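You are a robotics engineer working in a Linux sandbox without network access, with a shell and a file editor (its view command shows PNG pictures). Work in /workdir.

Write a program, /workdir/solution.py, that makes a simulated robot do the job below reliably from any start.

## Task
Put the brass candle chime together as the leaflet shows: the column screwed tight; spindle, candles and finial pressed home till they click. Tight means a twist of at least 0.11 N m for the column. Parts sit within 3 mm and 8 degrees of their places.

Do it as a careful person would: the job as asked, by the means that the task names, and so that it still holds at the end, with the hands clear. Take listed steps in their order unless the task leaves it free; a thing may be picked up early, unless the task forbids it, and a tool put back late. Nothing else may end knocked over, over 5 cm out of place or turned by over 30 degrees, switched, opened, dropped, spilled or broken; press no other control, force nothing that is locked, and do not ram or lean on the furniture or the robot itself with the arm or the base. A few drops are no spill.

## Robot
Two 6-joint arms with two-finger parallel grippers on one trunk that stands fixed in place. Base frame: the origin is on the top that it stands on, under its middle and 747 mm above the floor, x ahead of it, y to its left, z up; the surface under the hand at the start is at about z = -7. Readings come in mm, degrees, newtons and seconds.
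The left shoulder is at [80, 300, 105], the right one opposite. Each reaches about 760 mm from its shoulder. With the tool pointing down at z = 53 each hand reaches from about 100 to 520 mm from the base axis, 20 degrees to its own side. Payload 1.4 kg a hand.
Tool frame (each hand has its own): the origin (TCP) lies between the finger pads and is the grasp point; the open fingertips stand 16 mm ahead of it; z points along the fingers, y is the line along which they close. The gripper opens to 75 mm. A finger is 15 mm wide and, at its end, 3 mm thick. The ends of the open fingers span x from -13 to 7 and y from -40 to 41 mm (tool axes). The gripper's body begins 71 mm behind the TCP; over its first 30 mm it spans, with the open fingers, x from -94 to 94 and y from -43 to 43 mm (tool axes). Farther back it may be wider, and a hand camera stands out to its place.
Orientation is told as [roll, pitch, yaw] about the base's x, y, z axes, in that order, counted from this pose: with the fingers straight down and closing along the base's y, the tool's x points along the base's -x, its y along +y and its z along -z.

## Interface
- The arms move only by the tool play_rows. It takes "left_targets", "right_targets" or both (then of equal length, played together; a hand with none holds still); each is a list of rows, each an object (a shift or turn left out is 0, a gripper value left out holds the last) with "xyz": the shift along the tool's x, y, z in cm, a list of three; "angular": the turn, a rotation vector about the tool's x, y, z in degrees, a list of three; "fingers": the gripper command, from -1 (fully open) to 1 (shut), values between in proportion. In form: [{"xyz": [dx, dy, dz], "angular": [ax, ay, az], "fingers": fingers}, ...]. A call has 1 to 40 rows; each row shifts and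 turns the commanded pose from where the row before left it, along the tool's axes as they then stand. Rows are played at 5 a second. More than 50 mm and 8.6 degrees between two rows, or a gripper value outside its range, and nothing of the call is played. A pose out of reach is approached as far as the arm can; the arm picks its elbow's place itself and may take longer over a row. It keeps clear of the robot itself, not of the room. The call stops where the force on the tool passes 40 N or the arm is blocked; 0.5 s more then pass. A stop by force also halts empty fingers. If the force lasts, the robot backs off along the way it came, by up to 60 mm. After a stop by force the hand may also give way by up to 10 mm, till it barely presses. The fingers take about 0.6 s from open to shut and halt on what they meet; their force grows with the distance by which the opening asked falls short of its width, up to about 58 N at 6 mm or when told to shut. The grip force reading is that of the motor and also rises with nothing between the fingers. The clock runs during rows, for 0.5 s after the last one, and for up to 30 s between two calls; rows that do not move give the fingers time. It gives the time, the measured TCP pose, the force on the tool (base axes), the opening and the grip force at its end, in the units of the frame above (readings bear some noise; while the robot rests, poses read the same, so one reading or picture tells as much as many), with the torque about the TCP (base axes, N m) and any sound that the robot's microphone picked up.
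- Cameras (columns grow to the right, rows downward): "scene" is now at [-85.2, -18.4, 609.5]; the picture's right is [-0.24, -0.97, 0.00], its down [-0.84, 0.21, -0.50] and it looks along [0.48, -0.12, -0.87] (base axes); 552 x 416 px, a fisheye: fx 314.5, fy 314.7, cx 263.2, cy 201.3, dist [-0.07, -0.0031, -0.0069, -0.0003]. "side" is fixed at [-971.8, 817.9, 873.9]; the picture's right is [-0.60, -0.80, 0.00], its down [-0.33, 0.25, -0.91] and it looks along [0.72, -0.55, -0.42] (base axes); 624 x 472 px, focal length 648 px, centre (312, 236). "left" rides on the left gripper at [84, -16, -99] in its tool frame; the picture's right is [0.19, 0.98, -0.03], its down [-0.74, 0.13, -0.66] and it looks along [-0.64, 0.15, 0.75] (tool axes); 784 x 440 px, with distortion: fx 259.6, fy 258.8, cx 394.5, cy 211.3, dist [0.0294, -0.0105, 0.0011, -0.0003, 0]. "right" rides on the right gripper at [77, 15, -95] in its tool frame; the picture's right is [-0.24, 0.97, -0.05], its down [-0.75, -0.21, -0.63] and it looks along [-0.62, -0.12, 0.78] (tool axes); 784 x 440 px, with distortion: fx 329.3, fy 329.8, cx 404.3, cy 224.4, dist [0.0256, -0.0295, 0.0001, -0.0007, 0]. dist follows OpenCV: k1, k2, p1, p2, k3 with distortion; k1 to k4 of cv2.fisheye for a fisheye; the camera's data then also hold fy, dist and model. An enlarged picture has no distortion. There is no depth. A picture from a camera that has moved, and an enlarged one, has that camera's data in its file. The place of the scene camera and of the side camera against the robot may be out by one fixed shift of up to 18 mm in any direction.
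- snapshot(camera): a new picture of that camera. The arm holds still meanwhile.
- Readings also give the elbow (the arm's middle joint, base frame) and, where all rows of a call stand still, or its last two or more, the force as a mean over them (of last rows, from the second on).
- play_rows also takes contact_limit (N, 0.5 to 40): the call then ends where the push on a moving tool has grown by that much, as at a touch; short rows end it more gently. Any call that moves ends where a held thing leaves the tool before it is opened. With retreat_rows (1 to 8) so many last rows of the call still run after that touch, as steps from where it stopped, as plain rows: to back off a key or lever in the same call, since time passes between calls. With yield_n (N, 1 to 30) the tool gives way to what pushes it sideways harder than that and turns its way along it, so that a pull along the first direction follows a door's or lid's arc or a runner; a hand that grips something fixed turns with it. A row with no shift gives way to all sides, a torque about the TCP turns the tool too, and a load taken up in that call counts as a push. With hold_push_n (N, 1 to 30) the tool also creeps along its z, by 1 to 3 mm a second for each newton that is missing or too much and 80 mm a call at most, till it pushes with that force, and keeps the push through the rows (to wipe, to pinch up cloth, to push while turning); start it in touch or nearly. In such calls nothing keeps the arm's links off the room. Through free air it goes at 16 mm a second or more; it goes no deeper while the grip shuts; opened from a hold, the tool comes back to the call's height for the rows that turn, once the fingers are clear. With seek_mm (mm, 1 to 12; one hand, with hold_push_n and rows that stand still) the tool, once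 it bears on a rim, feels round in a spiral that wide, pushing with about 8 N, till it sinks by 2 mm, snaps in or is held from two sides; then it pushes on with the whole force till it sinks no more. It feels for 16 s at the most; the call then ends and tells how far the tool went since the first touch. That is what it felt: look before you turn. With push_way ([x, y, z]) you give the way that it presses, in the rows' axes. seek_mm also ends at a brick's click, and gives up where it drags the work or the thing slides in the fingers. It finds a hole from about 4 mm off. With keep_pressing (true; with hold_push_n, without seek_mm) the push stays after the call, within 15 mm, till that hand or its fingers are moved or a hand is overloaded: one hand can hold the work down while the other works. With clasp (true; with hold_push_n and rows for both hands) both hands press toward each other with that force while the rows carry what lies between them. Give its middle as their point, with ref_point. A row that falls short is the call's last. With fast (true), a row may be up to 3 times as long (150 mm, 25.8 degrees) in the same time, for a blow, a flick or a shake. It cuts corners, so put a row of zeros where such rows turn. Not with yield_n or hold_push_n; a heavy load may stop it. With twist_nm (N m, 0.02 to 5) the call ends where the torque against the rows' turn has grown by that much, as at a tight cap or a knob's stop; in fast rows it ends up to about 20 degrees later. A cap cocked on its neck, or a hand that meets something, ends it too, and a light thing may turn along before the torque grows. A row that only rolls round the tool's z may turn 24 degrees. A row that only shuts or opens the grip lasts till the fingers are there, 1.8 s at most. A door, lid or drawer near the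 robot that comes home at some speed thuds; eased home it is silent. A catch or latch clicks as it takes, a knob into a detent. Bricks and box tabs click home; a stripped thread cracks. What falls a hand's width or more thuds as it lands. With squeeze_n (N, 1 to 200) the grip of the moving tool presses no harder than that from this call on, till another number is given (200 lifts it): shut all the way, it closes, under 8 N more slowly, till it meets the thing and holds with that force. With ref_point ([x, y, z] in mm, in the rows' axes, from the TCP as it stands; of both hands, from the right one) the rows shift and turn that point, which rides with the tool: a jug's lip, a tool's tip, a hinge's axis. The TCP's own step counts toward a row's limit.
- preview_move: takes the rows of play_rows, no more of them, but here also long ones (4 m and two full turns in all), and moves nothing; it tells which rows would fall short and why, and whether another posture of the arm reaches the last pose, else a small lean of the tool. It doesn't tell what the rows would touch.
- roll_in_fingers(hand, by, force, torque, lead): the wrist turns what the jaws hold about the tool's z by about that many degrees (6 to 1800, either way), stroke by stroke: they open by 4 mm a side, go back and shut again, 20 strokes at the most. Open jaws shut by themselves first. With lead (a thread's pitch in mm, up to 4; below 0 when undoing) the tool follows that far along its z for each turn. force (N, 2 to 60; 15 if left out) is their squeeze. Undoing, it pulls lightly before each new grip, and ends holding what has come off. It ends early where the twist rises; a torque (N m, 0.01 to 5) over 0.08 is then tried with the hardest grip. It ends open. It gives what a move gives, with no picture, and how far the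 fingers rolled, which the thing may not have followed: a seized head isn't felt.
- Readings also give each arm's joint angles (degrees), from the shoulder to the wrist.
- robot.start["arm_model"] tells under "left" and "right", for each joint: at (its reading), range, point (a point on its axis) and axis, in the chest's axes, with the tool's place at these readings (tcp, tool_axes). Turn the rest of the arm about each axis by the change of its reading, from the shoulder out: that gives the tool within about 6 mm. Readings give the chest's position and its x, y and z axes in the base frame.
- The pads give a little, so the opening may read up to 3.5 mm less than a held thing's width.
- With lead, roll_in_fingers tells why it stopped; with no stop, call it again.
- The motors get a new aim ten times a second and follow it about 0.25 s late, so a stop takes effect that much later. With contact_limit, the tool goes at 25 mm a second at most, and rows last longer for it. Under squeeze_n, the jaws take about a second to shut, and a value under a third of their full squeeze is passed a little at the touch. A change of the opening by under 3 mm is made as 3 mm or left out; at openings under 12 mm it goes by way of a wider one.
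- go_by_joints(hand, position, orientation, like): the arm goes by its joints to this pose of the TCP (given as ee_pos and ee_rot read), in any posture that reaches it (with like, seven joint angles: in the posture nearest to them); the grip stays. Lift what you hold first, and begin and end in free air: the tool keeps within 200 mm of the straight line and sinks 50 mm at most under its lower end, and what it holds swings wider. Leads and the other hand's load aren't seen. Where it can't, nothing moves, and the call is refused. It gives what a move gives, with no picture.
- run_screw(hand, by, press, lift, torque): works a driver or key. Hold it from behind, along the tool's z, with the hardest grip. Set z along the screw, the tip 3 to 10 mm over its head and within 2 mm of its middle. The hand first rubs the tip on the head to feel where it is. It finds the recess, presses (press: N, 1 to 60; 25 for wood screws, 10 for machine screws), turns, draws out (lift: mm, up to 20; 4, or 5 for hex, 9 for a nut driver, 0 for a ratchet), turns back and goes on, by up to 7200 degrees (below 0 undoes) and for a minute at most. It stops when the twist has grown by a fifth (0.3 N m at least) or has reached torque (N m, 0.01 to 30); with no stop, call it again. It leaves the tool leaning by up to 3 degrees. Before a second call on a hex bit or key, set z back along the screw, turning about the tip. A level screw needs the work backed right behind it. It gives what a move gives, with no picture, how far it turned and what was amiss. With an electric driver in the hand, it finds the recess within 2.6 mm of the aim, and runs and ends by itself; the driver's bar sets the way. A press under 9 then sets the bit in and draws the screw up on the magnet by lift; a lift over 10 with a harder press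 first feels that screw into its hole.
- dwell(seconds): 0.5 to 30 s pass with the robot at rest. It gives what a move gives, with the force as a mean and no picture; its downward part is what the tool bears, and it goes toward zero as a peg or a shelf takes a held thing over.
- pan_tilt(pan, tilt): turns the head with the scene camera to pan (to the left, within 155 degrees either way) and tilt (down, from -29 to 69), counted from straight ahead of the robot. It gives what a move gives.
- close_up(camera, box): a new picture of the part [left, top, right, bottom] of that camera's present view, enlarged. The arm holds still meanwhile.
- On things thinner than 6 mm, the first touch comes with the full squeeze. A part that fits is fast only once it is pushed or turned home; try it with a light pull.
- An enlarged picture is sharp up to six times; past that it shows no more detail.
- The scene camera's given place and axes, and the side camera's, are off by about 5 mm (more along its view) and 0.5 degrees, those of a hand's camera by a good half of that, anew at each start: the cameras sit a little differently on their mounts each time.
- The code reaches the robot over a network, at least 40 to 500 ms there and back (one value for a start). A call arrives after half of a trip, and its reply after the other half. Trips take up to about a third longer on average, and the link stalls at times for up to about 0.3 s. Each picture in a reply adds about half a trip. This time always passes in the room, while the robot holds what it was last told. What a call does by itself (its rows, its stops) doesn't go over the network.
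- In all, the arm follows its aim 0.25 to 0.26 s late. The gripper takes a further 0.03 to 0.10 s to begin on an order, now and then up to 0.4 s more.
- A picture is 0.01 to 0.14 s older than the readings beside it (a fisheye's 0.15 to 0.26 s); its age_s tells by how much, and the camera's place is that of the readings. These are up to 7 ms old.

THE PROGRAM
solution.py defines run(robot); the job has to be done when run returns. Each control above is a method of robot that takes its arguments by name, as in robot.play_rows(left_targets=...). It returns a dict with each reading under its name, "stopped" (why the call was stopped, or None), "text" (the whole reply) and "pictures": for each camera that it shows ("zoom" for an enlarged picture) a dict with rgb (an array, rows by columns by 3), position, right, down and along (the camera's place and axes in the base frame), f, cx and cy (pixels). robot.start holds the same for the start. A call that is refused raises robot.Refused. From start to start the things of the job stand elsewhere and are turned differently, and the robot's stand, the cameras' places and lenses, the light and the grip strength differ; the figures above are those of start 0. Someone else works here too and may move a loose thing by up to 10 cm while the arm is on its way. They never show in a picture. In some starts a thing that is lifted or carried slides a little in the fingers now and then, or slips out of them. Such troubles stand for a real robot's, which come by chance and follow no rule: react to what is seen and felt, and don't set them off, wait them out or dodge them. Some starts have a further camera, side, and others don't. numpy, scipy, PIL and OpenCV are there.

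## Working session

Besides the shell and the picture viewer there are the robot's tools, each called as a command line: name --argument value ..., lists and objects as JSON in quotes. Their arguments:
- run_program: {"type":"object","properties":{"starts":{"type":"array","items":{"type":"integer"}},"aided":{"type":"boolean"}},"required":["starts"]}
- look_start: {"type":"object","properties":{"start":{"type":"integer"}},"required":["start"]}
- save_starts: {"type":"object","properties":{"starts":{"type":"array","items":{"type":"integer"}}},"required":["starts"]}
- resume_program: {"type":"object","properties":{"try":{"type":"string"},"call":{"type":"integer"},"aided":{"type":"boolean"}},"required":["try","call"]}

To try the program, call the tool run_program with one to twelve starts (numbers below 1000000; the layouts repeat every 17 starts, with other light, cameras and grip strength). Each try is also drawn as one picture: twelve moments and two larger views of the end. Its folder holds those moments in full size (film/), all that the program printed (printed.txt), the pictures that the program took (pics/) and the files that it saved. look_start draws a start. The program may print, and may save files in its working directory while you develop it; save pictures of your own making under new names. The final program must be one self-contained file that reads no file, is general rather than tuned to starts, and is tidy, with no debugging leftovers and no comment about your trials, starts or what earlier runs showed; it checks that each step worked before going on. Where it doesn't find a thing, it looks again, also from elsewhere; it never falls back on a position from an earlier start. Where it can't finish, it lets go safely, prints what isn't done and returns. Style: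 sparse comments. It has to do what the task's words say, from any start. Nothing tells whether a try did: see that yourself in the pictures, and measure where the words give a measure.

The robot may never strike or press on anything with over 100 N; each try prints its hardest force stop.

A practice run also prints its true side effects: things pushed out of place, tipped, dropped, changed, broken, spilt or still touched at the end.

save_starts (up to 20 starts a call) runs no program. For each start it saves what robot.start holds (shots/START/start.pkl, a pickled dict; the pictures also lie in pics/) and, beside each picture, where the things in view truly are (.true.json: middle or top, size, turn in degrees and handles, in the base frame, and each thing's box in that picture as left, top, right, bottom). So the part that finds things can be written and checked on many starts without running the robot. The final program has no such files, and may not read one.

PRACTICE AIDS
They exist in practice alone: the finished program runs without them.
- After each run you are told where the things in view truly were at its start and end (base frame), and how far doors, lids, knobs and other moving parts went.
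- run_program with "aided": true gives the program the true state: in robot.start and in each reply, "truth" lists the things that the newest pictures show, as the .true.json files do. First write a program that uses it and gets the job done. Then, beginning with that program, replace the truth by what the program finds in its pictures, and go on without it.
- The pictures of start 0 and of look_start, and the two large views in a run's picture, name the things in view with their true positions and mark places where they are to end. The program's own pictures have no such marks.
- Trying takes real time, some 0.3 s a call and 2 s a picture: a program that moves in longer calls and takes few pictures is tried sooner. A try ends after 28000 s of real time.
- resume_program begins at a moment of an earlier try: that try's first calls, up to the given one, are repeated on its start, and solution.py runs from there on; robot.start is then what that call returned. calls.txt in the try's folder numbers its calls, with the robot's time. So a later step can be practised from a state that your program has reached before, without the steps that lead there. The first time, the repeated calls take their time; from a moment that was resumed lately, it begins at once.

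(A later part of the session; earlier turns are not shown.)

```bash
cd /workdir && ls tools src && wc -l src/*.py
```

```text
src:
__pycache__
a_geom.py
b_shape.py
c_parts.py
d_view.py
dev.py
e_belief.py
f_arm.py
g_space.py
h_find.py
i_cell.py
j_plan.py
k_work.py
l_fit.py
m_main.py

tools:
__pycache__
at.sh
build.py
dev_sol.sh
ed.py
lg.sh
mont.py
plans.sh
rand.sh
rec.py
st.sh
summ.py
world.py
   114 src/a_geom.py
   128 src/b_shape.py
   183 src/c_parts.py
   120 src/d_view.py
   112 src/dev.py
   265 src/e_belief.py
   308 src/f_arm.py
   128 src/g_space.py
    62 src/h_find.py
   330 src/i_cell.py
   189 src/j_plan.py
   150 src/k_work.py
   190 src/l_fit.py
   160 src/m_main.py
  2439 total
```

```bash
cd /workdir && cat tools/plans.sh tools/dev_sol.sh tools/build.py tools/st.sh && time bash tools/plans.sh 2>&1 | tail -40
```

```text
cd /workdir/exp; python3 t_plan.py 0 2 4 6 8 10 12 14 16 > /tmp/a.txt 2>&1 & python3 t_plan.py 1 3 5 7 9 11 13 15 > /tmp/b.txt 2>&1; wait; sort -n /tmp/a.txt /tmp/b.txt
#!/bin/bash
# dev_sol.sh [run call] : writes a dev solution.py (full run or resume)
if [ -z "$1" ]; then body="m_main.run(dev.Tap(robot))"; else body="m_main.work(dev.resume(m_main.Cell,'$1',$2,robot))"; fi
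cat > /workdir/solution.py <<EOT
import sys; sys.path.insert(0,'/workdir/src')
import m_main,dev
def run(robot):
    $body
EOT
"""build.py [out] : join src into one file, check for undefined and unused names"""
import glob,re,sys,ast,builtins,symtable,collections
out=sys.argv[1] if len(sys.argv)>1 else '/tmp/built.py'
text='\n'.join(''.join(l for l in open(f) if not l.rstrip().endswith('# DEV')) for f in sorted(glob.glob('/workdir/src/?_*.py')))
text=re.sub(r'\n{4,}','\n\n\n',text); open(out,'w').write(text)
g={}; exec(compile(text,out,'exec'),g)
def walk(t):
    for s in t.get_symbols():
        if t.get_name()!='top' and s.is_global() and s.is_referenced() and s.get_name() not in g and not hasattr(builtins,s.get_name()): print('UNDEFINED',s.get_name(),'in',t.get_name())
    for c in t.get_children(): walk(c)
walk(symtable.symtable(text,out,'exec'))
if '-u' in sys.argv:
    W=collections.Counter(re.findall(r'[A-Za-z_]\w*',text))
    for n in ast.walk(ast.parse(text)):
        name=getattr(n,'name',None) or (isinstance(getattr(n,'ctx',0),ast.Store) and (getattr(n,'id',None) or getattr(n,'attr',None))) or getattr(n,'arg',None)*isinstance(n,ast.arg) if not isinstance(n,ast.keyword) and (hasattr(n,'name') or hasattr(n,'arg') or isinstance(getattr(n,'ctx',0),ast.Store) and not isinstance(n,(ast.Tuple,ast.Subscript,ast.Starred,ast.List))) else None
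        if name and W[name]==1: print('unused',name)
    for i,l in enumerate(text.split('\n')):
        if len(l)>120: print('long',i+1,l.strip()[:60])
print(len(text.split('\n')),'lines')
#!/bin/bash
# st.sh RUN : one line of events per try
for d in /workdir/runs/$1*; do echo -n "$(basename $d): "; grep "PLAN\|SETBACK\|PUT\|thud\|REFUSED" $d/log.txt | sed 's/|[0-9]*|[0-9]*//' | awk '{ if ($2=="PLAN") { sub(/fan wheel/,"fan"); printf "%s:%s(%.0f %s%s) ", $1,substr($3,1,3),$4,substr($5,1,1),$6 } else if ($2=="SETBACK") { $2=""; gsub(/ the /," "); printf "[%s] ", substr($0,1,60) } else if ($2=="PUT") printf "%s:PUT-%s ",$1,$3; else printf "%s:THUD ",$1 }'; tail -1 $d/log.txt | cut -d' ' -f1; done
0 fin r36(9)
1 fin l-46(8)
2 fin r-54(9)
3 col r62s(14); car r0>stand[180  20] car r36(1); fin l-46(8)
4 fin r-100>LAY[ 296 -393] fin r-46(8)
5 col r-46(8); fin r54(10)
6 col r-72>LAY[170 121] col r-46(3); fin r72(10)
7 col r-36(10); fin r62(10)
8 fin r-36(8)
9 col r-90>LAY[145 -40] col r-46(4) 16s; fin r62(10)
10 fin r-72>LAY[401  17] col r72(9); fin r-46(7)
11 fin r90(16)
12 col r-72(12); car r-72>LAY[189  11] car r90(10) 36s; fin r62(10)
13 col l-62(8); fin r82(12)
14 fin r-46s>LAY[164  97] col r62(7); fin r-46(7)
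15 fin r82(14)
16 fin r100(17)
real	2m33.653s
user	3m50.184s
sys	0m0.161s
```

```bash
cd /workdir/src && cat a_geom.py b_shape.py c_parts.py
```

```text
"""Puts the brass candle chime together with two arms, guided by their cameras and the head's."""
import itertools
import math
import re
from contextlib import contextmanager, suppress
from dataclasses import dataclass
from functools import cached_property

import cv2
import numpy as np
from scipy import ndimage
from scipy.linalg import block_diag
from scipy.sparse.csgraph import dijkstra
from scipy.spatial import ConvexHull, cKDTree
from scipy.spatial.transform import Rotation

X, Y, UP = np.eye(3)
RAD = math.pi / 180
norm = np.linalg.norm


# ---------------------------------------------------------------- geometry

def unit(v):
    v = np.asarray(v, float)
    return v / np.maximum(norm(v, axis=-1, keepdims=True), 1e-12)


def rot(vector):
    return cv2.Rodrigues(np.asarray(vector, float))[0]


def rotvec(R):
    return Rotation.from_matrix(R).as_rotvec()


def pose(R=None, p=(0, 0, 0)):
    T = np.eye(4)
    if R is not None:
        T[:3, :3] = R
    T[:3, 3] = p
    return T


def spin(axis, degrees):
    a = np.asarray(degrees, float) * RAD
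    T = np.zeros((*a.shape, 4, 4))
    i, j = (axis + 1) % 3, (axis + 2) % 3
    T[..., axis, axis] = T[..., 3, 3] = 1
    T[..., i, i] = T[..., j, j] = np.cos(a)
    T[..., j, i] = np.sin(a)
    T[..., i, j] = -T[..., j, i]
    return T


def inv(T):
    return pose(T[:3, :3].T, -T[:3, :3].T @ T[:3, 3])


def apply(T, points):
    return np.asarray(points, float) @ T[:3, :3].T + T[:3, 3]


def shifted(T, shift):
    return pose(T[:3, :3], T[:3, 3] + shift)


def nudged(T, step):
    """T shifted by step[:3] and turned about its own origin by step[3:], both in base axes."""
    return pose(rot(step[3:]) @ T[:3, :3], T[:3, 3] + step[:3])


def offset(T, origin):
    return np.r_[T[:3, 3] - origin[:3, 3], rotvec(T[:3, :3] @ origin[:3, :3].T)]


def line(a, b, step):
    gap = offset(b, a)
    count = int(max(norm(gap[:3]), 150 * norm(gap[3:])) / step) + 1
    return np.array([nudged(a, gap * (k + 1) / count) for k in range(count)])


def angle(a, b):
    return math.degrees(math.acos(np.clip(unit(a) @ unit(b), -1, 1)))


def swing(a, b):
    """The least turn that takes direction a to b."""
    return rot(unit(np.cross(a, b)) * angle(a, b) * RAD)


def backed(T, distance):
    return T @ pose(p=-distance * UP)


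def raised(T, height):
    return pose(p=height * UP) @ T


def realigned(T, true):
    """The pose true, turned about its own axis to be as like T as may be."""
    return pose(swing(T[:3, 2], true[:3, 2]) @ T[:3, :3], true[:3, 3])


def frame(z, x=X):
    z = unit(z)
    if norm(np.cross(z, x)) < 1e-3:
        x = np.roll(z, 1) * (1, -1, 1) + 0.1 * Y
    y = unit(np.cross(z, x))
    return np.column_stack([np.cross(y, z), y, z])


def heading(degrees):
    return np.array([math.cos(degrees * RAD), math.sin(degrees * RAD), 0.0])
from a_geom import *  # DEV


# ---------------------------------------------------------------- solids and their outlines

def hull(points):
    planes = ConvexHull(np.asarray(points, float)).equations
    return np.unique(planes.round(5), axis=0)


def box(x, y, z):
    return np.array(list(itertools.product(x, y, z)), float)


def ring(radius, z, count):
    a = (np.arange(count) + 0.5) * 2 * math.pi / count
    return np.column_stack([radius * np.cos(a), radius * np.sin(a), np.full(count, float(z))])


def between(a, b, step):
    count = max(1, round(norm(np.subtract(b, a)) / step))
    return np.linspace(a, b, 2 * count + 1)[1::2]


def thinned(points, size):
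    return points[np.unique(np.round(points / size), axis=0, return_index=True)[1]]


class Shape:
    """A solid of turned profiles [(x, y, [(r, z), ...])], flat polygons, convex blocks and bare edges."""

    def __init__(self, lathes=(), plates=(), blocks=(), wires=(), step=1.5):
        edges, sides, cones, skin = [np.zeros((0, 14))], [], [], []
        for x, y, profile in lathes:
            profile, at = np.array(profile, float), np.array([x, y, 0.0])
            along = unit(np.diff(profile, axis=0))
            out = along[:, ::-1] * (1, -1)
            for a, b, n in zip(profile, profile[1:], out):
                for r, z in between(a, b, 1.5 * step):
                    skin.append(at + ring(r, z, int(4 + 3 * r / step)))
                if b[1] > a[1]:
                    cones.append([x, y, *a, *b])
                    sides += [[x, y, *p, *n, way] for p in between(a, b, step) for way in (1, -1)]
            for (r, z), n1, n2, ahead in zip(profile[1:], out, out[1:], along[1:]):
                radial = ring(1, 0, int(np.clip(2 * math.pi * r / step, 12, 90)))
                flags = np.tile([ahead @ n1 < 0, n1 @ n2 < 0.65], (len(radial), 1))
                edges.append(np.hstack([at + r * radial + z * UP, np.cross(UP, radial),
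                                        n1[0] * radial + n1[1] * UP, n2[0] * radial + n2[1] * UP, flags]))
        self.blocks = [hull(b) for b in blocks]
        self.corners = np.vstack([np.zeros((0, 3)), *blocks])
        for corners, planes in zip(blocks, self.blocks):
            chords = np.vstack([corners] + [between(a, b, 12) for a, b in itertools.combinations(corners, 2)])
            skin.append(thinned(chords[(chords @ planes[:, :3].T + planes[:, 3]).max(1) > -1], 14))
        for corners in plates:
            corners = np.array(corners, float)
            middle = corners.mean(0)
            face = unit(np.cross(corners[0] - middle, corners[1] - middle))
            self.blocks.append(hull(np.vstack([corners + 0.1 * face, corners - 0.1 * face])))
            for a, b in zip(corners, np.roll(corners, -1, 0)):
                out = 0.001 * unit(np.cross(b - a, face))
                rim = between(a, b, step)
                edges.append([[*p, *unit(b - a), *(out + face), *(out - face), 1, 1] for p in rim])
                skin += [middle + share * (rim[::2] - middle) for share in (0.5, 0.9)] + [[a]]
        for a, b in itertools.chain(*map(itertools.pairwise, wires)):
            across, _, along = frame(np.subtract(b, a)).T
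            edges.append([[*p, *along, *across, *-across, 1, 1] for p in between(a, b, step)])
        self.edges, self.sides = np.vstack(edges), np.reshape(sides, (-1, 7))
        skin = np.vstack([self.corners, self.edges[:, :3], *skin])
        self.cones, self.skin = np.reshape(cones, (-1, 6)), thinned(skin, 2 + 1.5 * step)
        self.middle = (skin.min(0) + skin.max(0)) / 2
        self.radius = norm(skin - self.middle, axis=1).max()
        self.cage = box(*zip(skin.min(0), skin.max(0)))

    @cached_property
    def faces(self):
        most = max(len(b) for b in self.blocks)
        return np.stack([np.resize(b, (most, 4)) for b in self.blocks], 1).astype(np.float32)

    def distance(self, points):
        """No more than each point's distance from the blocks; below 0 inside."""
        faces = self.faces.reshape(-1, 4)
        heights = faces[:, :3] @ points.T.astype(np.float32) + faces[:, 3:]
        return heights.reshape(*self.faces.shape[:2], -1).max(0).min(0)

    def hides(self, points, eye):
        """Which of the points this solid hides from the eye."""
        hidden = np.zeros(len(points), bool)
        d = eye - points
        t = np.clip(((self.middle - points) * d).sum(1) / (d * d).sum(1), 0, 1)
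        near = np.flatnonzero(norm(points + t[:, None] * d - self.middle, axis=1) < self.radius)
        if not len(near):
            return hidden
        p, d = points[near], d[near] + 1e-7
        if len(self.cones):
            x, y, r0, z0, r1, z1 = self.cones.T
            ta, tb = (z0 - p[:, 2:]) / d[:, 2:], (z1 - p[:, 2:]) / d[:, 2:]
            first, last = np.maximum(np.minimum(ta, tb), 0), np.minimum(np.maximum(ta, tb), 1)
            slope = (r1 - r0) / (z1 - z0)
            px, py, r, dr = p[:, :1] - x, p[:, 1:2] - y, r0 + slope * (p[:, 2:] - z0), slope * d[:, 2:]
            a = d[:, :1] ** 2 + d[:, 1:2] ** 2 - dr * dr
            b, c = px * d[:, :1] + py * d[:, 1:2] - r * dr, px * px + py * py - r * r
            t = np.where(a > 0, np.clip(-b / a, first, last), np.where(a * (first + last) + 2 * b > 0, first, last))
            hidden[near] = ((first < last) & ((a * t + 2 * b) * t + c < 0)).any(1)
        for planes in self.blocks:
            if (planes @ (*eye, 1)).max() < 0:
                continue
            rate = d @ planes[:, :3].T
            t = -(p @ planes[:, :3].T + planes[:, 3]) / rate
            hidden[near] |= np.where(rate < 0, t, 0).max(1, initial=0) < np.where(rate > 0, t, 1).min(1, initial=1)
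        return hidden

    def outline(self, eye):
        """Points on the edges that the eye sees: place, tangent, outward normal, whether on the rim."""
        e = self.edges
        sight = eye - e[:, :3]
        f1, f2 = (sight * e[:, 6:9]).sum(1) > 0, (sight * e[:, 9:12]).sum(1) > 0
        rim = (e[:, 12] > 0) & (f1 != f2)
        keep = rim | (e[:, 13] > 0) & f1 & f2
        e, rim = e[keep], rim[keep]
        x, y, r, z, nr, nz, way = self.sides.T
        cos = (nr * r - nz * (eye[2] - z)) / (nr * np.hypot(eye[0] - x, eye[1] - y) + 1e-9)
        a = np.arctan2(eye[1] - y, eye[0] - x) + way * np.arccos(np.clip(cos, -1, 1))
        c, s = np.cos(a), np.sin(a)
        side = np.column_stack([x + r * c, y + r * s, z, -nz * c, -nz * s, nr, nr * c, nr * s, nz])[abs(cos) < 0.98]
        found = np.vstack([np.hstack([e[:, :6], unit(e[:, 6:9] + e[:, 9:12])]), side])
        rim = np.r_[rim, np.ones(len(side), bool)]
        seen = ~self.hides(found[:, :3] + 0.12 * found[:, 6:], eye)
        return found[seen, :3], found[seen, 3:6], found[seen, 6:], rim[seen]
from b_shape import *  # DEV


# ---------------------------------------------------------------- the kit

POSTS = [(54.1, 0), (-54.1, 0)]
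CUPS = [(x, y) for x in (44.1, -44.1) for y in (44.1, -44.1)]
PLATE_Z, STUD_Z, CUP_Z, SHOULDER_Z, PIN_Z = 12, 26, 27.6, 85, 100
STRIKERS = [(15, 26), (-30, 0), (15, -26)]
BOARD_Z, SPINDLE_HOLDERS = 8, [(-81, 75), (81, -75)]
TIGHT_TWIST = 0.11


def turned(*profile):
    return [(0, 0, profile)]


def around(corners, count):
    return [np.array(corners) @ rot(UP * 2 * math.pi * k / count).T for k in range(count)]


def board(x, y, pins=()):
    return Shape([(*p, [(4, BOARD_Z), (2.5, BOARD_Z), (2.5, 17), (0, 17)]) for p in pins],
                 wires=[box((x, -x), (y, -y), [BOARD_Z])[[0, 1, 3, 2, 0]]], step=4)


@dataclass
class Band:
    """A place to grip: its height, the lowest height for the fingertips, its width and where its axis stands."""
    height: float
    lowest: float
    width: float
    place: tuple = (0, 0)


@dataclass(eq=False)
class Kind:
    """A sort of thing; heights count along its axis from its lower end."""
    name: str
    colour: str
    shape: Shape
    period: float = 0       # turn about the axis after which it looks the same; 0 if round
    rests: tuple = (0,)     # tilts in which it may lie, the likeliest first
    rocks: float = 0        # tilt from which it surely rights itself
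    mouth: float = 0        # height at which it meets its mate
    bands: tuple = ()       # where to grip it for fitting
    handles: tuple = ()     # where else to grip it for moving
    weight: float = 0.2     # newtons

    @property
    def flat(self):
        return self.shape.radius > 90

    @property
    def contrast(self):
        """Steel mirrors its surroundings, so less of its outline shows."""
        return 0.82 if self.colour == 'grey' and not self.flat else 1

    @property
    def slimness(self):
        width, _, height = np.ptp(self.shape.cage, axis=0)
        return height / width

    def in_holder(self, T):
        return self.slimness > 6 and T[2, 2] > 0.9

    def lean(self, T):
        """By about how many degrees the edge of a board may tip it; what stands tall would fall over."""
        return 0.01 if self.flat else 1 if self.slimness * abs(T[2, 2]) > 3 else 260 / self.shape.radius

    def rest_near(self, T):
        return min(self.rests, key=lambda rest: abs(rest - angle(T[:3, 2], UP)))

    def odds(self, T):
        return 1 if self.rest_near(T) == self.rests[0] else 0.85

    def attitudes(self, tilt):
        step = np.clip(420 / self.shape.radius, 2.5, 15)
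        yaws = np.arange(0, 360 if tilt % 180 else self.period or 1, step)
        rolls = {0, self.period / 2} if tilt % 180 else {0}
        return [spin(2, yaw) @ spin(1, tilt) @ spin(2, roll) @ pose(p=-self.shape.middle)
                for yaw in yaws for roll in rolls]


BASE = Kind('base', 'brass', Shape(
    turned((0, 0), (82, 0), (82, 7.4), (78.8, 10.4), (0, PLATE_Z))
    + turned((4, PLATE_Z), (2.9, PLATE_Z), (2.9, 24.5), (1.8, STUD_Z), (0, STUD_Z))
    + [(*p, [(9, 11.6), (6.8, 11.6), (3.9, 19.6), (3.9, SHOULDER_Z), (1.9, SHOULDER_Z), (1.9, 97.4), (0.85, PIN_Z),
             (0, PIN_Z)]) for p in POSTS]
    + [(*p, [(13, 11.3), (16, 12.3), (9.3, 12.5), (9.3, CUP_Z), (6.15, CUP_Z), (6.15, PLATE_Z)]) for p in CUPS],
    step=2), period=180)
COLUMN = Kind('column', 'brass', Shape(turned(
    (3.3, 3), (3.3, 0), (11.95, 0), (11.95, 15.6), (10.8, 15.6), (5.8, 24.3), (7.85, 35.4), (6, 45.6), (10.5, 52),
    (12.3, 52), (12.3, 67), (7.45, 67), (7.45, 85), (2.7, 85), (2.7, 82))),
    rests=(89, 0, 180), bands=(Band(77, 69.5, 15), Band(59.5, 30, 24.6)), handles=(Band(8, 1, 24),), weight=2.1)
SPINDLE = Kind('spindle', 'grey', Shape(turned(
    (0, 0), (1.1, 0), (2.5, 3), (2.5, 18), (7, 18), (7, 31), (6.3, 31.8), (2.5, 31.8), (2.5, 111), (1.1, 114),
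    (0, 114))),
    rests=(0, 93), bands=(Band(27, 20.5, 14),), handles=(Band(48, 35, 5), Band(9, 1, 5)))
BELL = Kind('bell', 'grey', Shape(turned(
    (0, 0), (19, 0), (17.6, 7.6), (14.1, 12.1), (10.1, 15.2), (5.9, 16.9), (5.9, 30), (2.3, 30), (2.3, 27)), step=1),
    rests=(0, 115, 180), mouth=14, bands=(Band(25.5, 19.5, 12),), handles=(Band(3, -20, 37.5),), rocks=32)
CANDLE = Kind('candle', 'red', Shape(turned(
    (0, 0), (4.9, 0), (5.9, 2.6), (5.9, 77.8), (1.95, 85), (0.6, 85), (0.6, 90.8), (0, 90.8))),
    rests=(0, 90), bands=(Band(65, 42, 12),), handles=(Band(40, 20, 12), Band(12, 1, 12)))
CAROUSEL = Kind('carousel', 'brass', Shape(
    turned((3.1, 39), (3.1, 36.2), (36, 36.2), (36, 37), (6, 37), (6, 80), (3.1, 80), (3.1, 77))
    + [(*p, [(0, 0), (2.4, 0), (2.4, 5.7), (1, 8), (1, 36)]) for p in STRIKERS],
    around([(29.2, y, z) for y, z in ((-8.5, 37), (8.5, 37), (12.3, 41.6), (-0.8, 61.3), (-12.3, 41.6))], 3)),
    period=120, rests=(0, 123), mouth=36, bands=(Band(70, 55, 12), Band(65, 55, 12)),
    handles=tuple(Band(4, -20, 4.8, p) for p in STRIKERS), weight=0.6)
FAN = Kind('fan wheel', 'brass', Shape(
    turned((2.8, 3), (2.8, 0), (8, 0), (8, 24), (2.8, 24), (2.8, 21)),
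    around(np.array([(8, -2.6, 0), (56.7, -17.2, 0), (60.9, -15.9, 0), (65.7, -2, 0), (65.7, 2, 0), (60.9, 15.9, 0),
                     (56.7, 17.2, 0), (8, 2.6, 0)]) @ rot(X * 19.8 * RAD).T + 7.5 * UP, 8), step=2),
    period=45, bands=(Band(19.5, 13.5, 16),))
FINIAL = Kind('finial', 'brass', Shape(turned(
    (2.8, 3), (2.8, 0), (8, 0), (8, 12), (5, 12), (9.4, 17.2), (9.3, 22.7), (6.4, 25.8), (2.9, 29), (1, 36),
    (0, 36)), step=1), rests=(85, 0), bands=(Band(19, 5, 18.8),), handles=(Band(6, 1, 16),))
CANDLE_BOARD = Kind('candle board', 'wood', board(90, 110), period=180)
PARTS_BOARD = Kind('parts board', 'wood', board(130, 120, [(-80, 0), (80, 0)]), period=180)
HOLDER = Shape(turned((13, 0), (13, 16), (7, 16)), step=3)
LEAFLET = Kind('leaflet', 'grey', Shape(
    plates=[[(0, -210, 5), (0, 210, 5), (150, 210, 265), (150, -210, 265)]], step=8), period=360)


@dataclass(eq=False)
class Seat:
    """A part's place on the base; heights are those of its lower end."""
    kind: Kind
    place: tuple
    meet: float             # where it first touches its mate
    home: float
    finish: str

    def pose(self, height=None):
        return pose(p=(*self.place, self.home if height is None else height))


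STEPS = [[Seat(COLUMN, (0, 0), STUD_Z, PLATE_Z, 'screw')],
         [Seat(SPINDLE, (0, 0), 97, 79, 'press')],
         [Seat(BELL, p, 86, 71, 'hang') for p in POSTS],
         [Seat(CANDLE, p, CUP_Z, PLATE_Z, 'press') for p in CUPS],
         [Seat(CAROUSEL, (0, 0), 157, 75, 'hang')],
         [Seat(FAN, (0, 0), 193, 155, 'hang')],
         [Seat(FINIAL, (0, 0), 193, 181.3, 'press')]]


# ---------------------------------------------------------------- the robot's build

JOINTS = [((0, 0, 0), 2), ((20, 0, 0), 1), ((0, 0, 264), 1), ((245, 0, 60), 1), ((74, 0, 0), 2), ((0, 0, 0), 0)]
FLANGE = pose(rot(Y * math.pi / 2), (166.3, 0, -44))
MASSES = np.array([0, 1.47, 0.98, 0.47, 0.4, 0.6])
MASS_CENTRES = np.array([(0, 0, 0), (0, 0, 132), (122, 0, 54), (60, 0, 55), (35, 0, 0), (90, 0, -8)])
STIFFNESS = np.array([80, 80, 80, 10, 10, 10]) * RAD     # N m for each degree that a joint lags
FULL_OPENING = 75
SHOULDER, REACH = (80, 300), 590


def drum(a, b, radius):
    rim = ring(radius * 1.05, 0, 8) @ frame(np.subtract(b, a)).T
    return np.vstack([rim + a, rim + b])


LINK_BLOCKS = [
    [drum((0, 0, -105), (0, 0, 0), 42), drum((20, -42, 0), (20, 42, 0), 36)],
    [box((-28, 28), (-36, 36), (0, 264)), drum((0, -42, 264), (0, 42, 264), 36)],
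    [drum((0, 0, 0), (60, 0, 55), 38), box((50, 245), (-32, 32), (35, 85)), drum((245, -36, 60), (245, 36, 60), 32)],
    [box((0, 45), (-38, 38), (-20, 85)), drum((72, 0, 35), (72, 0, 100), 32)],
    [drum((-32, 0, 0), (78, 0, 0), 30)]]
FINGER_BLOCKS = [
    np.array([(x, y, z) for z, back, thick in section for x in (back, 5.5) for y in (0, thick)], float)
    for section in ([(16, -9, 2.5), (-14, -37, 7.5)], [(-14, -37, 7.5), (-42, -66, 19)],
                    [(-42, -66, 19), (-58, -98, 25), (-71, -98, 25)])]
JAW_EDGE = np.array([(-15.5, 0, 3.5), (-5.3, 0, 15.2), (5.5, 0, 15.3), (5.5, 3.1, 15.6), (5.5, 6.1, -4)])
OPEN_JAWS = Kind('jaws', 'black', Shape(
    wires=[(JAW_EDGE + FULL_OPENING / 2 * Y) * (1, way, 1) for way in (1, -1)], step=0.8))
PALM_BLOCK = box((-98, 7), (-48, 48), (-92, -66))
TRUNK_BLOCKS = [drum((0, 0, -10), (0, 0, 55), 54), drum((0, 0, 50), (-70, 0, 330), 34)]
FIXED = Shape(blocks=TRUNK_BLOCKS + [box((18, 102), (180 * way, 402 * way), (-10, 2)) for way in (1, -1)])
GUARDED = Shape(blocks=TRUNK_BLOCKS + [     # what the robot keeps its hands out of, going by their readings
    np.vstack([ring(r, z, 10) + (68, way * y, 0) for y in (232, 362)
               for r, z in ((50, -10), (55, 25), (44, 52), (18, 72))]) for way in (1, -1)])
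```

```bash
cd /workdir/src && cat d_view.py e_belief.py
```

```text
from c_parts import *  # DEV


# ---------------------------------------------------------------- pictures

WAYS = 8


def ramp(value, low, high):
    return np.clip((value - low) / (high - low), 0, 1)


def camera_pose(picture):
    axes = np.column_stack([picture[key] for key in ('right', 'down', 'along')])
    return pose(Rotation.from_matrix(axes).as_matrix(), picture['position'])


def way_of(normals):
    return np.round(np.arctan2(normals[..., 1], normals[..., 0]) * WAYS / math.pi).astype(int) % WAYS


class Lens:
    """Where directions fall in a camera's plain, distorted picture."""

    def __init__(self, picture):
        self.f = np.array([picture['f'], picture.get('fy', picture['f'])])
        self.centre = np.array([picture['cx'], picture['cy']])
        self.size = np.array(picture['rgb'].shape[1::-1])
        self.fisheye = picture.get('model') == 'fisheye'
        self.k = np.r_[1, list(picture.get('dist', ()))[:4 if self.fisheye else 2]][::-1]

    def pixels(self, points):
        flat = points[..., :2] / np.maximum(points[..., 2:], 1e-3)
        r = norm(flat, axis=-1, keepdims=True) + 1e-9
        bent = np.arctan(r) if self.fisheye else r
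        return self.centre + self.f * flat / r * bent * np.polyval(self.k, np.minimum(bent, 1.4) ** 2)

    def shows(self, points, border=0):
        uv = self.pixels(points)
        return ((uv > border) & (uv < self.size - border)).all(-1) & (points[..., 2] > 20)


class View:
    """An enlarged picture, good for as long as its camera stands still."""

    def __init__(self, camera, rgb, f, centre):
        self.camera, self.rgb, self.f, self.centre = camera, np.ascontiguousarray(rgb), f, np.array(centre)
        self.size = np.array(rgb.shape[1::-1])

    def pixels(self, local):
        return self.centre + self.f * local[..., :2] / np.maximum(local[..., 2:], 1)

    def project(self, points):
        return self.pixels(apply(inv(self.camera.pose()), points))

    def inside(self, uv, border=3):
        return ((uv > border) & (uv < self.size - 1 - border)).all(-1)

    def colour_at(self, colour, points):
        """How much the picture looks like that material at each point; NaN outside it."""
        uv = self.project(points)
        u, v = np.moveaxis(uv.clip(0, self.size - 1).round().astype(int), -1, 0)
        return np.where(self.inside(uv), self.colours[colour][v, u], np.nan)

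    @cached_property
    def smooth(self):
        return cv2.GaussianBlur(self.rgb.astype(np.float32), (0, 0), 0.9)

    @cached_property
    def slopes(self):
        return [cv2.Sobel(self.smooth, -1, *order, scale=1 / 8) for order in ((1, 0), (0, 1))]

    @cached_property
    def grain(self):
        return 0.6 + float(np.percentile(norm(self.slopes[0][::5, ::5], axis=2), 40))

    @cached_property
    def edge_distance(self):
        """For each of WAYS edge directions, every pixel's distance to the nearest such edge."""
        gx, gy = self.slopes
        found = cv2.Canny((8 * gx).astype(np.int16), (8 * gy).astype(np.int16), 10 * self.grain, 20 * self.grain,
                          L2gradient=True)
        v, u = np.nonzero(found)
        a, b = gx[v, u], gy[v, u]
        way = np.arctan2(2 * (a * b).sum(1), (a * a - b * b).sum(1)) * WAYS / (2 * math.pi)
        maps = np.empty((WAYS, *found.shape), np.uint8)
        for k in range(WAYS):
            alike = abs((way - k + WAYS / 2) % WAYS - WAYS / 2) < 0.85
            free = np.ones(found.shape, np.uint8)
            free[v[alike], u[alike]] = 0
            maps[k] = cv2.convertScaleAbs(cv2.distanceTransform(free, cv2.DIST_L2, 3))
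        return maps

    @cached_property
    def colours(self):
        """How much each pixel looks like each material, from 0 to 1."""
        r, g, b = np.moveaxis(np.log(self.smooth + 8), 2, 0)
        yellow, red = g - b, r - g
        return {
            'brass': ramp(yellow, 0.28, 0.5) * ramp(red, 0.75, 0.55),
            'red': ramp(red, 0.5, 0.8) * ramp(yellow, 0.55, 0.35),
            'wood': ramp(yellow, 0.04, 0.12) * ramp(yellow, 0.55, 0.42) * ramp(red, -0.08, 0) * ramp(g, 4.5, 4.8),
            'grey': ramp(abs(r - b), 0.25, 0.12) * ramp(abs(red), 0.3, 0.15) * ramp(g, 4.1, 4.5)}

    def edges_across(self, uv, normals, reach):
        """The strongest edges along each normal: their offsets in pixels and how sure they are."""
        steps = np.arange(-math.ceil(reach) - 1, math.ceil(reach) + 2)
        grid = (uv[:, None] + steps[:, None] * normals[:, None]).astype(np.float32)
        aside = (1.5 * normals[:, None, ::-1] * (1, -1)).astype(np.float32)
        gx, gy = [sum(cv2.remap(g, grid + k * aside, None, cv2.INTER_LINEAR) for k in (-1, 0, 1)) / 3
                  for g in self.slopes]
        nx, ny = normals.T[:, :, None, None].astype(np.float32)
        across, along = norm(gx * nx + gy * ny, axis=2), norm(gx * ny - gy * nx, axis=2)
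        before, here, after = across[:, :-2], across[:, 1:-1], across[:, 2:]
        peak = (here >= before) & (here > after) & (here > 2.5 * along[:, 1:-1])
        strength = np.maximum(here - self.grain, 0) * peak
        offsets = steps[1:-1] + np.clip(0.5 * (after - before) / np.maximum(2 * here - before - after, 1e-6), -1, 1)
        best = np.argsort(-strength, axis=1)[:, :5]
        strength = np.take_along_axis(strength, best, 1)
        return np.take_along_axis(offsets, best, 1), strength / (strength + 3 * self.grain)
from d_view import *  # DEV


# ---------------------------------------------------------------- what is believed about cameras, arms and things

def spread(shift, turn):
    """Standard deviations of a pose, from millimetres and degrees (one value or three each)."""
    return np.r_[np.ones(3) * shift, np.ones(3) * turn * RAD]


def twist_basis(R, p):
    """Maps a shift and a turn about p, in the axes R, to a twist about the base frame's origin."""
    return np.block([[R, np.cross(p, R.T).T], [np.zeros((3, 3)), R]])


class Belief:
    """One Kalman filter over all estimates, six numbers each."""

    def __init__(self):
        self.estimates, self.cov = [], np.zeros((0, 0))

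    def save(self):
        return [e.value for e in self.estimates], self.cov.copy()

    def restore(self, saved, step=None):
        self.cov = saved[1].copy()
        for e, value in zip(self.estimates, saved[0]):
            if step is None or not step[e.at].any():
                e.value = value
            else:
                e.value = nudged(value, step[e.at]) if value.ndim == 2 else value + step[e.at]

    def observe(self, J, misses, sigma):
        gain = np.linalg.solve(J @ self.cov @ J.T + np.eye(len(J)) * np.square(sigma), J @ self.cov).T
        self.cov = self.cov - gain @ J @ self.cov
        self.restore(self.save(), gain @ misses)

    def twist(self, *terms):
        J = np.zeros((6, len(self.cov)))
        for estimate, columns in terms:
            J[:, estimate.at] = columns
        return J


class Estimate:
    def __init__(self, belief, value, sigma):
        self.belief, self.at = belief, slice(len(belief.cov), len(belief.cov) + 6)
        belief.estimates.append(self)
        belief.cov = np.pad(belief.cov, (0, 6))
        self.reset(value, sigma)

    def reset(self, value, sigma):
        self.value = value
        self.loosen(sigma, keep=0)

    def loosen(self, sigma, keep=1):
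        cov, keep = self.belief.cov, np.ones(6) * keep
        cov[self.at] *= keep[:, None]
        cov[:, self.at] *= keep
        cov[self.at, self.at] += np.diag(np.square(sigma))


class Placed:
    """A pose that is estimated, either in the base frame or in the tool frame of its carrier."""

    def __init__(self, belief, T, sigma, carrier=None, pivot=(0, 0, 0)):
        self.belief, self.estimate = belief, Estimate(belief, T, sigma)
        self.carrier, self.pivot = carrier, np.array(pivot, float)

    def put(self, T, sigma, carrier=None, pivot=None):
        self.carrier = carrier
        self.pivot = self.pivot if pivot is None else np.array(pivot, float)
        T = T @ pose(p=self.pivot)
        self.estimate.reset(inv(carrier.pose()) @ T if carrier else T, sigma)

    def local(self):
        return self.estimate.value @ pose(p=-self.pivot)

    def pose(self):
        return self.carrier.pose() @ self.local() if self.carrier else self.local()

    def twist(self):
        if not self.carrier:
            return self.belief.twist((self.estimate, twist_basis(np.eye(3), self.estimate.value[:3, 3])))
        tool = self.carrier.pose()
        own = twist_basis(tool[:3, :3], apply(tool, self.estimate.value[:3, 3]))
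        return self.carrier.twist() + self.belief.twist((self.estimate, own))


class Camera(Placed):
    def __init__(self, belief, name, picture, T, sigma, carrier=None):
        super().__init__(belief, T, sigma, carrier)
        self.name, self.lens = name, Lens(picture)


class Body(Placed):
    def __init__(self, belief, kind):
        super().__init__(belief, np.eye(4), spread(1, 1), pivot=kind.shape.middle)
        self.kind, self.shape, self.found = kind, kind.shape, False
        self.riders, self.seat, self.secure = [], None, False

    @property
    def fitted(self):
        return isinstance(self.carrier, Body)

    @property
    def known(self):
        return self.carrier.found if self.fitted else self.found

    def freedom(self, shift):
        """Standard deviations for a slip of about that many millimetres; what is flat stays flat."""
        sigma = spread(shift, shift / self.shape.radius / RAD)
        return sigma * (1, 1, 0, 0, 0, 1) if self.kind.flat else sigma

    def point(self, height):
        return apply(self.pose(), height * UP)

    def middle(self):
        return apply(self.pose(), self.shape.middle)

    def axis(self):
        return self.pose()[:3, 2]

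    def skin(self):
        return apply(self.pose(), self.shape.skin)


def unhidden(points, eye, solids):
    seen = np.ones(len(points), bool)
    for shape, T in solids:
        back = inv(T)
        seen[seen] = ~shape.hides(apply(back, points[seen]), apply(back, eye))
    return seen


class Trace:
    """The outline of one body, as one view would show it at the pose T."""

    def __init__(self, view, body, T, solids, most=260):
        self.view, self.body, self.support = view, body, 0.0
        eye = view.camera.pose()[:3, 3]
        points, tangents, normals, rim = body.shape.outline(apply(inv(T), eye))
        keep = np.flatnonzero(view.inside(view.project(apply(T, points))))
        self.share = len(keep) / max(len(points), 1)
        if len(keep) > most:
            keep = keep[np.random.default_rng(0).permutation(len(keep))[:most]]
        solids = [*solids, *((rider.shape, T @ rider.local()) for rider in body.riders)]
        solids += [(HOLDER, T)] * bool(body.kind.in_holder(T) and not body.carrier)
        seen = unhidden(apply(T, points[keep] + 0.3 * normals[keep]), eye, solids)
        self.share *= seen.mean() if len(keep) else 0
        keep = keep[seen]
        self.points, self.tangents, self.normals, self.rim = points[keep], tangents[keep], normals[keep], rim[keep]
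        self.scale = view.f / max(apply(inv(view.camera.pose()) @ T, body.shape.middle)[2], 40)

    def __len__(self):
        return len(self.points)

    def pixels(self, T):
        M = inv(self.view.camera.pose()) @ T
        uv = self.view.pixels(apply(M, self.points))
        along = unit(self.view.pixels(apply(M, self.points + 0.1 * self.tangents)) - uv)
        return uv, along[:, ::-1] * (1, -1)

    def likeness(self, T):
        """How well the picture has the body's colour within the outline and lacks it outside."""
        middle = self.body.shape.middle
        rings = [middle + size * (self.points - middle) for size in (0.65, 1.8)]
        inner, outer = np.nan_to_num(self.view.colour_at(self.body.kind.colour, apply(T, rings))).mean(1)
        return inner * (1 - 0.9 * outer)

    def all_round(self):
        """The support with each direction of edges counted alike; a mere straight line has little."""
        ways = way_of(self.across)
        weights = 1 / (np.bincount(ways)[ways] + 4)
        return self.hits @ weights / max(weights.sum(), 3)

    def aim_at(self, T):
        self.anchors, self.across = self.pixels(T)
        self.offsets, self.sure = np.zeros((len(self), 1)), np.ones((len(self), 1))

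    def seek_edges(self, reach):
        self.anchors, self.across = self.pixels(self.body.pose())
        self.offsets, self.sure = self.view.edges_across(self.anchors, self.across, reach)

    def equations(self, blur, gate):
        """Normal equations for the body's twist against the camera's."""
        camera = self.view.camera.pose()
        world = apply(self.body.pose(), self.points)
        local = apply(inv(camera), world)
        misses = self.offsets - ((self.view.pixels(local) - self.anchors) * self.across).sum(1)[:, None]
        weights = self.sure * np.exp(-0.5 * (misses / (gate * (1 + 0.05 * self.scale))) ** 2)
        total = weights.sum(1) + 1e-9
        self.hits = ((abs(misses) < 1 + 0.08 * self.scale) & (self.sure > 0.1)).any(1)
        self.support = np.average(self.hits, weights=0.4 + 0.6 * self.rim)
        depth = np.maximum(local[:, 2:], 1)
        slope = np.column_stack([self.across, -(self.across * local[:, :2] / depth).sum(1)]) * self.view.f / depth
        slope = slope @ camera[:3, :3].T
        rows = np.hstack([slope, np.cross(world, slope)])
        # Neighbouring edge points err together, so a whole outline counts as 25 points at most.
        weight = total / (total + 0.15) / max(len(self) / 25, 3) / (blur ** 2 + (0.06 * self.scale) ** 2)
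        return rows.T @ (rows * weight[:, None]), rows.T @ (weight * (weights * misses).sum(1) / total)


def fit(belief, traces, guesses=None, reach=6):
    """Updates the belief so that the traces lie on edges; guesses tell where to begin."""
    saved, step = belief.save(), np.zeros(len(belief.cov))

    def improve(blur, gate):
        J = np.vstack([t.body.twist() - t.view.camera.twist() for t in traces])
        parts = [t.equations(blur, gate) for t in traces]
        H, b = block_diag(*[p[0] for p in parts]), np.concatenate([p[1] for p in parts])
        PJ = saved[1] @ J.T
        gain = np.linalg.solve((np.eye(len(J)) + H @ J @ PJ).T, PJ.T).T
        step[:] = gain @ (b + H @ (J @ step))
        belief.restore(saved, step)
        return gain, H @ PJ.T

    if guesses:
        for t in traces:
            t.aim_at(guesses.get(t.body, t.body.pose()))
            t.sure *= t.body in guesses
        for _ in range(3):
            improve(1, 1e4)
    for gates in ((reach / 2, reach / 3, reach / 4), (1.5, 1.2, 0.9), (0.7, 0.7)):
        for t in traces:
            t.seek_edges(2.5 * gates[0] * (1 + 0.05 * t.scale) + 1)
        for gate in gates:
            gain, rest = improve(0.6 * gate, gate)
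    cov = saved[1] - gain @ rest
    belief.cov = (cov + cov.T) / 2


def edge_score(traces, poses, tolerance):
    """For each pose, the share of outline points that lie within about tolerance mm of a like edge."""
    total, count = 0, 0
    for t in traces:
        every = len(t) // 110 + 1
        M = (inv(t.view.camera.pose()) @ poses)[:, :3].astype(np.float32)
        x, y, z = np.moveaxis(M[:, :, :3] @ t.points[::every].T.astype(np.float32) + M[:, :, 3:], 1, 0)
        z = np.float32(t.view.f) / np.maximum(z, 1)
        u = (x * z + np.float32(t.view.centre[0] + 0.5)).astype(int).clip(0, t.view.size[0] - 1)
        v = (y * z + np.float32(t.view.centre[1] + 0.5)).astype(int).clip(0, t.view.size[1] - 1)
        distance = t.view.edge_distance[way_of(t.pixels(poses[0])[1][::every]), v, u]
        total = total + np.maximum(1 - distance / (1.5 + tolerance * t.scale), 0).sum(1)
        count += distance.shape[1]
    return total / count


def search(traces, T, cov, rng, count=1200):
    """The pose near T that best suits the edges; cov spreads the middle's shift and turn, in base axes."""
    shape = traces[0].body.shape
    middle, root = apply(T, shape.middle), np.linalg.cholesky(cov + 1e-9 * np.eye(6))
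    wide = math.sqrt(np.trace(cov[:3, :3]) / 3 + np.trace(cov[3:, 3:]) * shape.radius ** 2 / 12)
    steps = np.zeros((1, 6))
    for shrink, keep in ((1.2, 60), (0.45, 30), (0.2, 12), (0.1, 5), (0.04, 1)):
        fresh = steps[rng.integers(len(steps), size=count)] + shrink * rng.normal(size=(count, 6)) @ root.T
        steps = np.vstack([steps, fresh])
        turns = Rotation.from_rotvec(steps[:, 3:]).as_matrix()
        poses = np.tile(T, (len(steps), 1, 1))
        poses[:, :3, :3] = turns @ T[:3, :3]
        poses[:, :3, 3] = middle + steps[:, :3] + turns @ (T[:3, 3] - middle)
        score = edge_score(traces, poses, 0.7 * shrink * wide) - 0.002 * (np.linalg.solve(root, steps.T) ** 2).sum(0)
        best = np.argsort(-score)[:keep]
        steps, count = steps[best], max(count * 2 // 3, 200)
    return poses[best[0]], score[best[0]]
```

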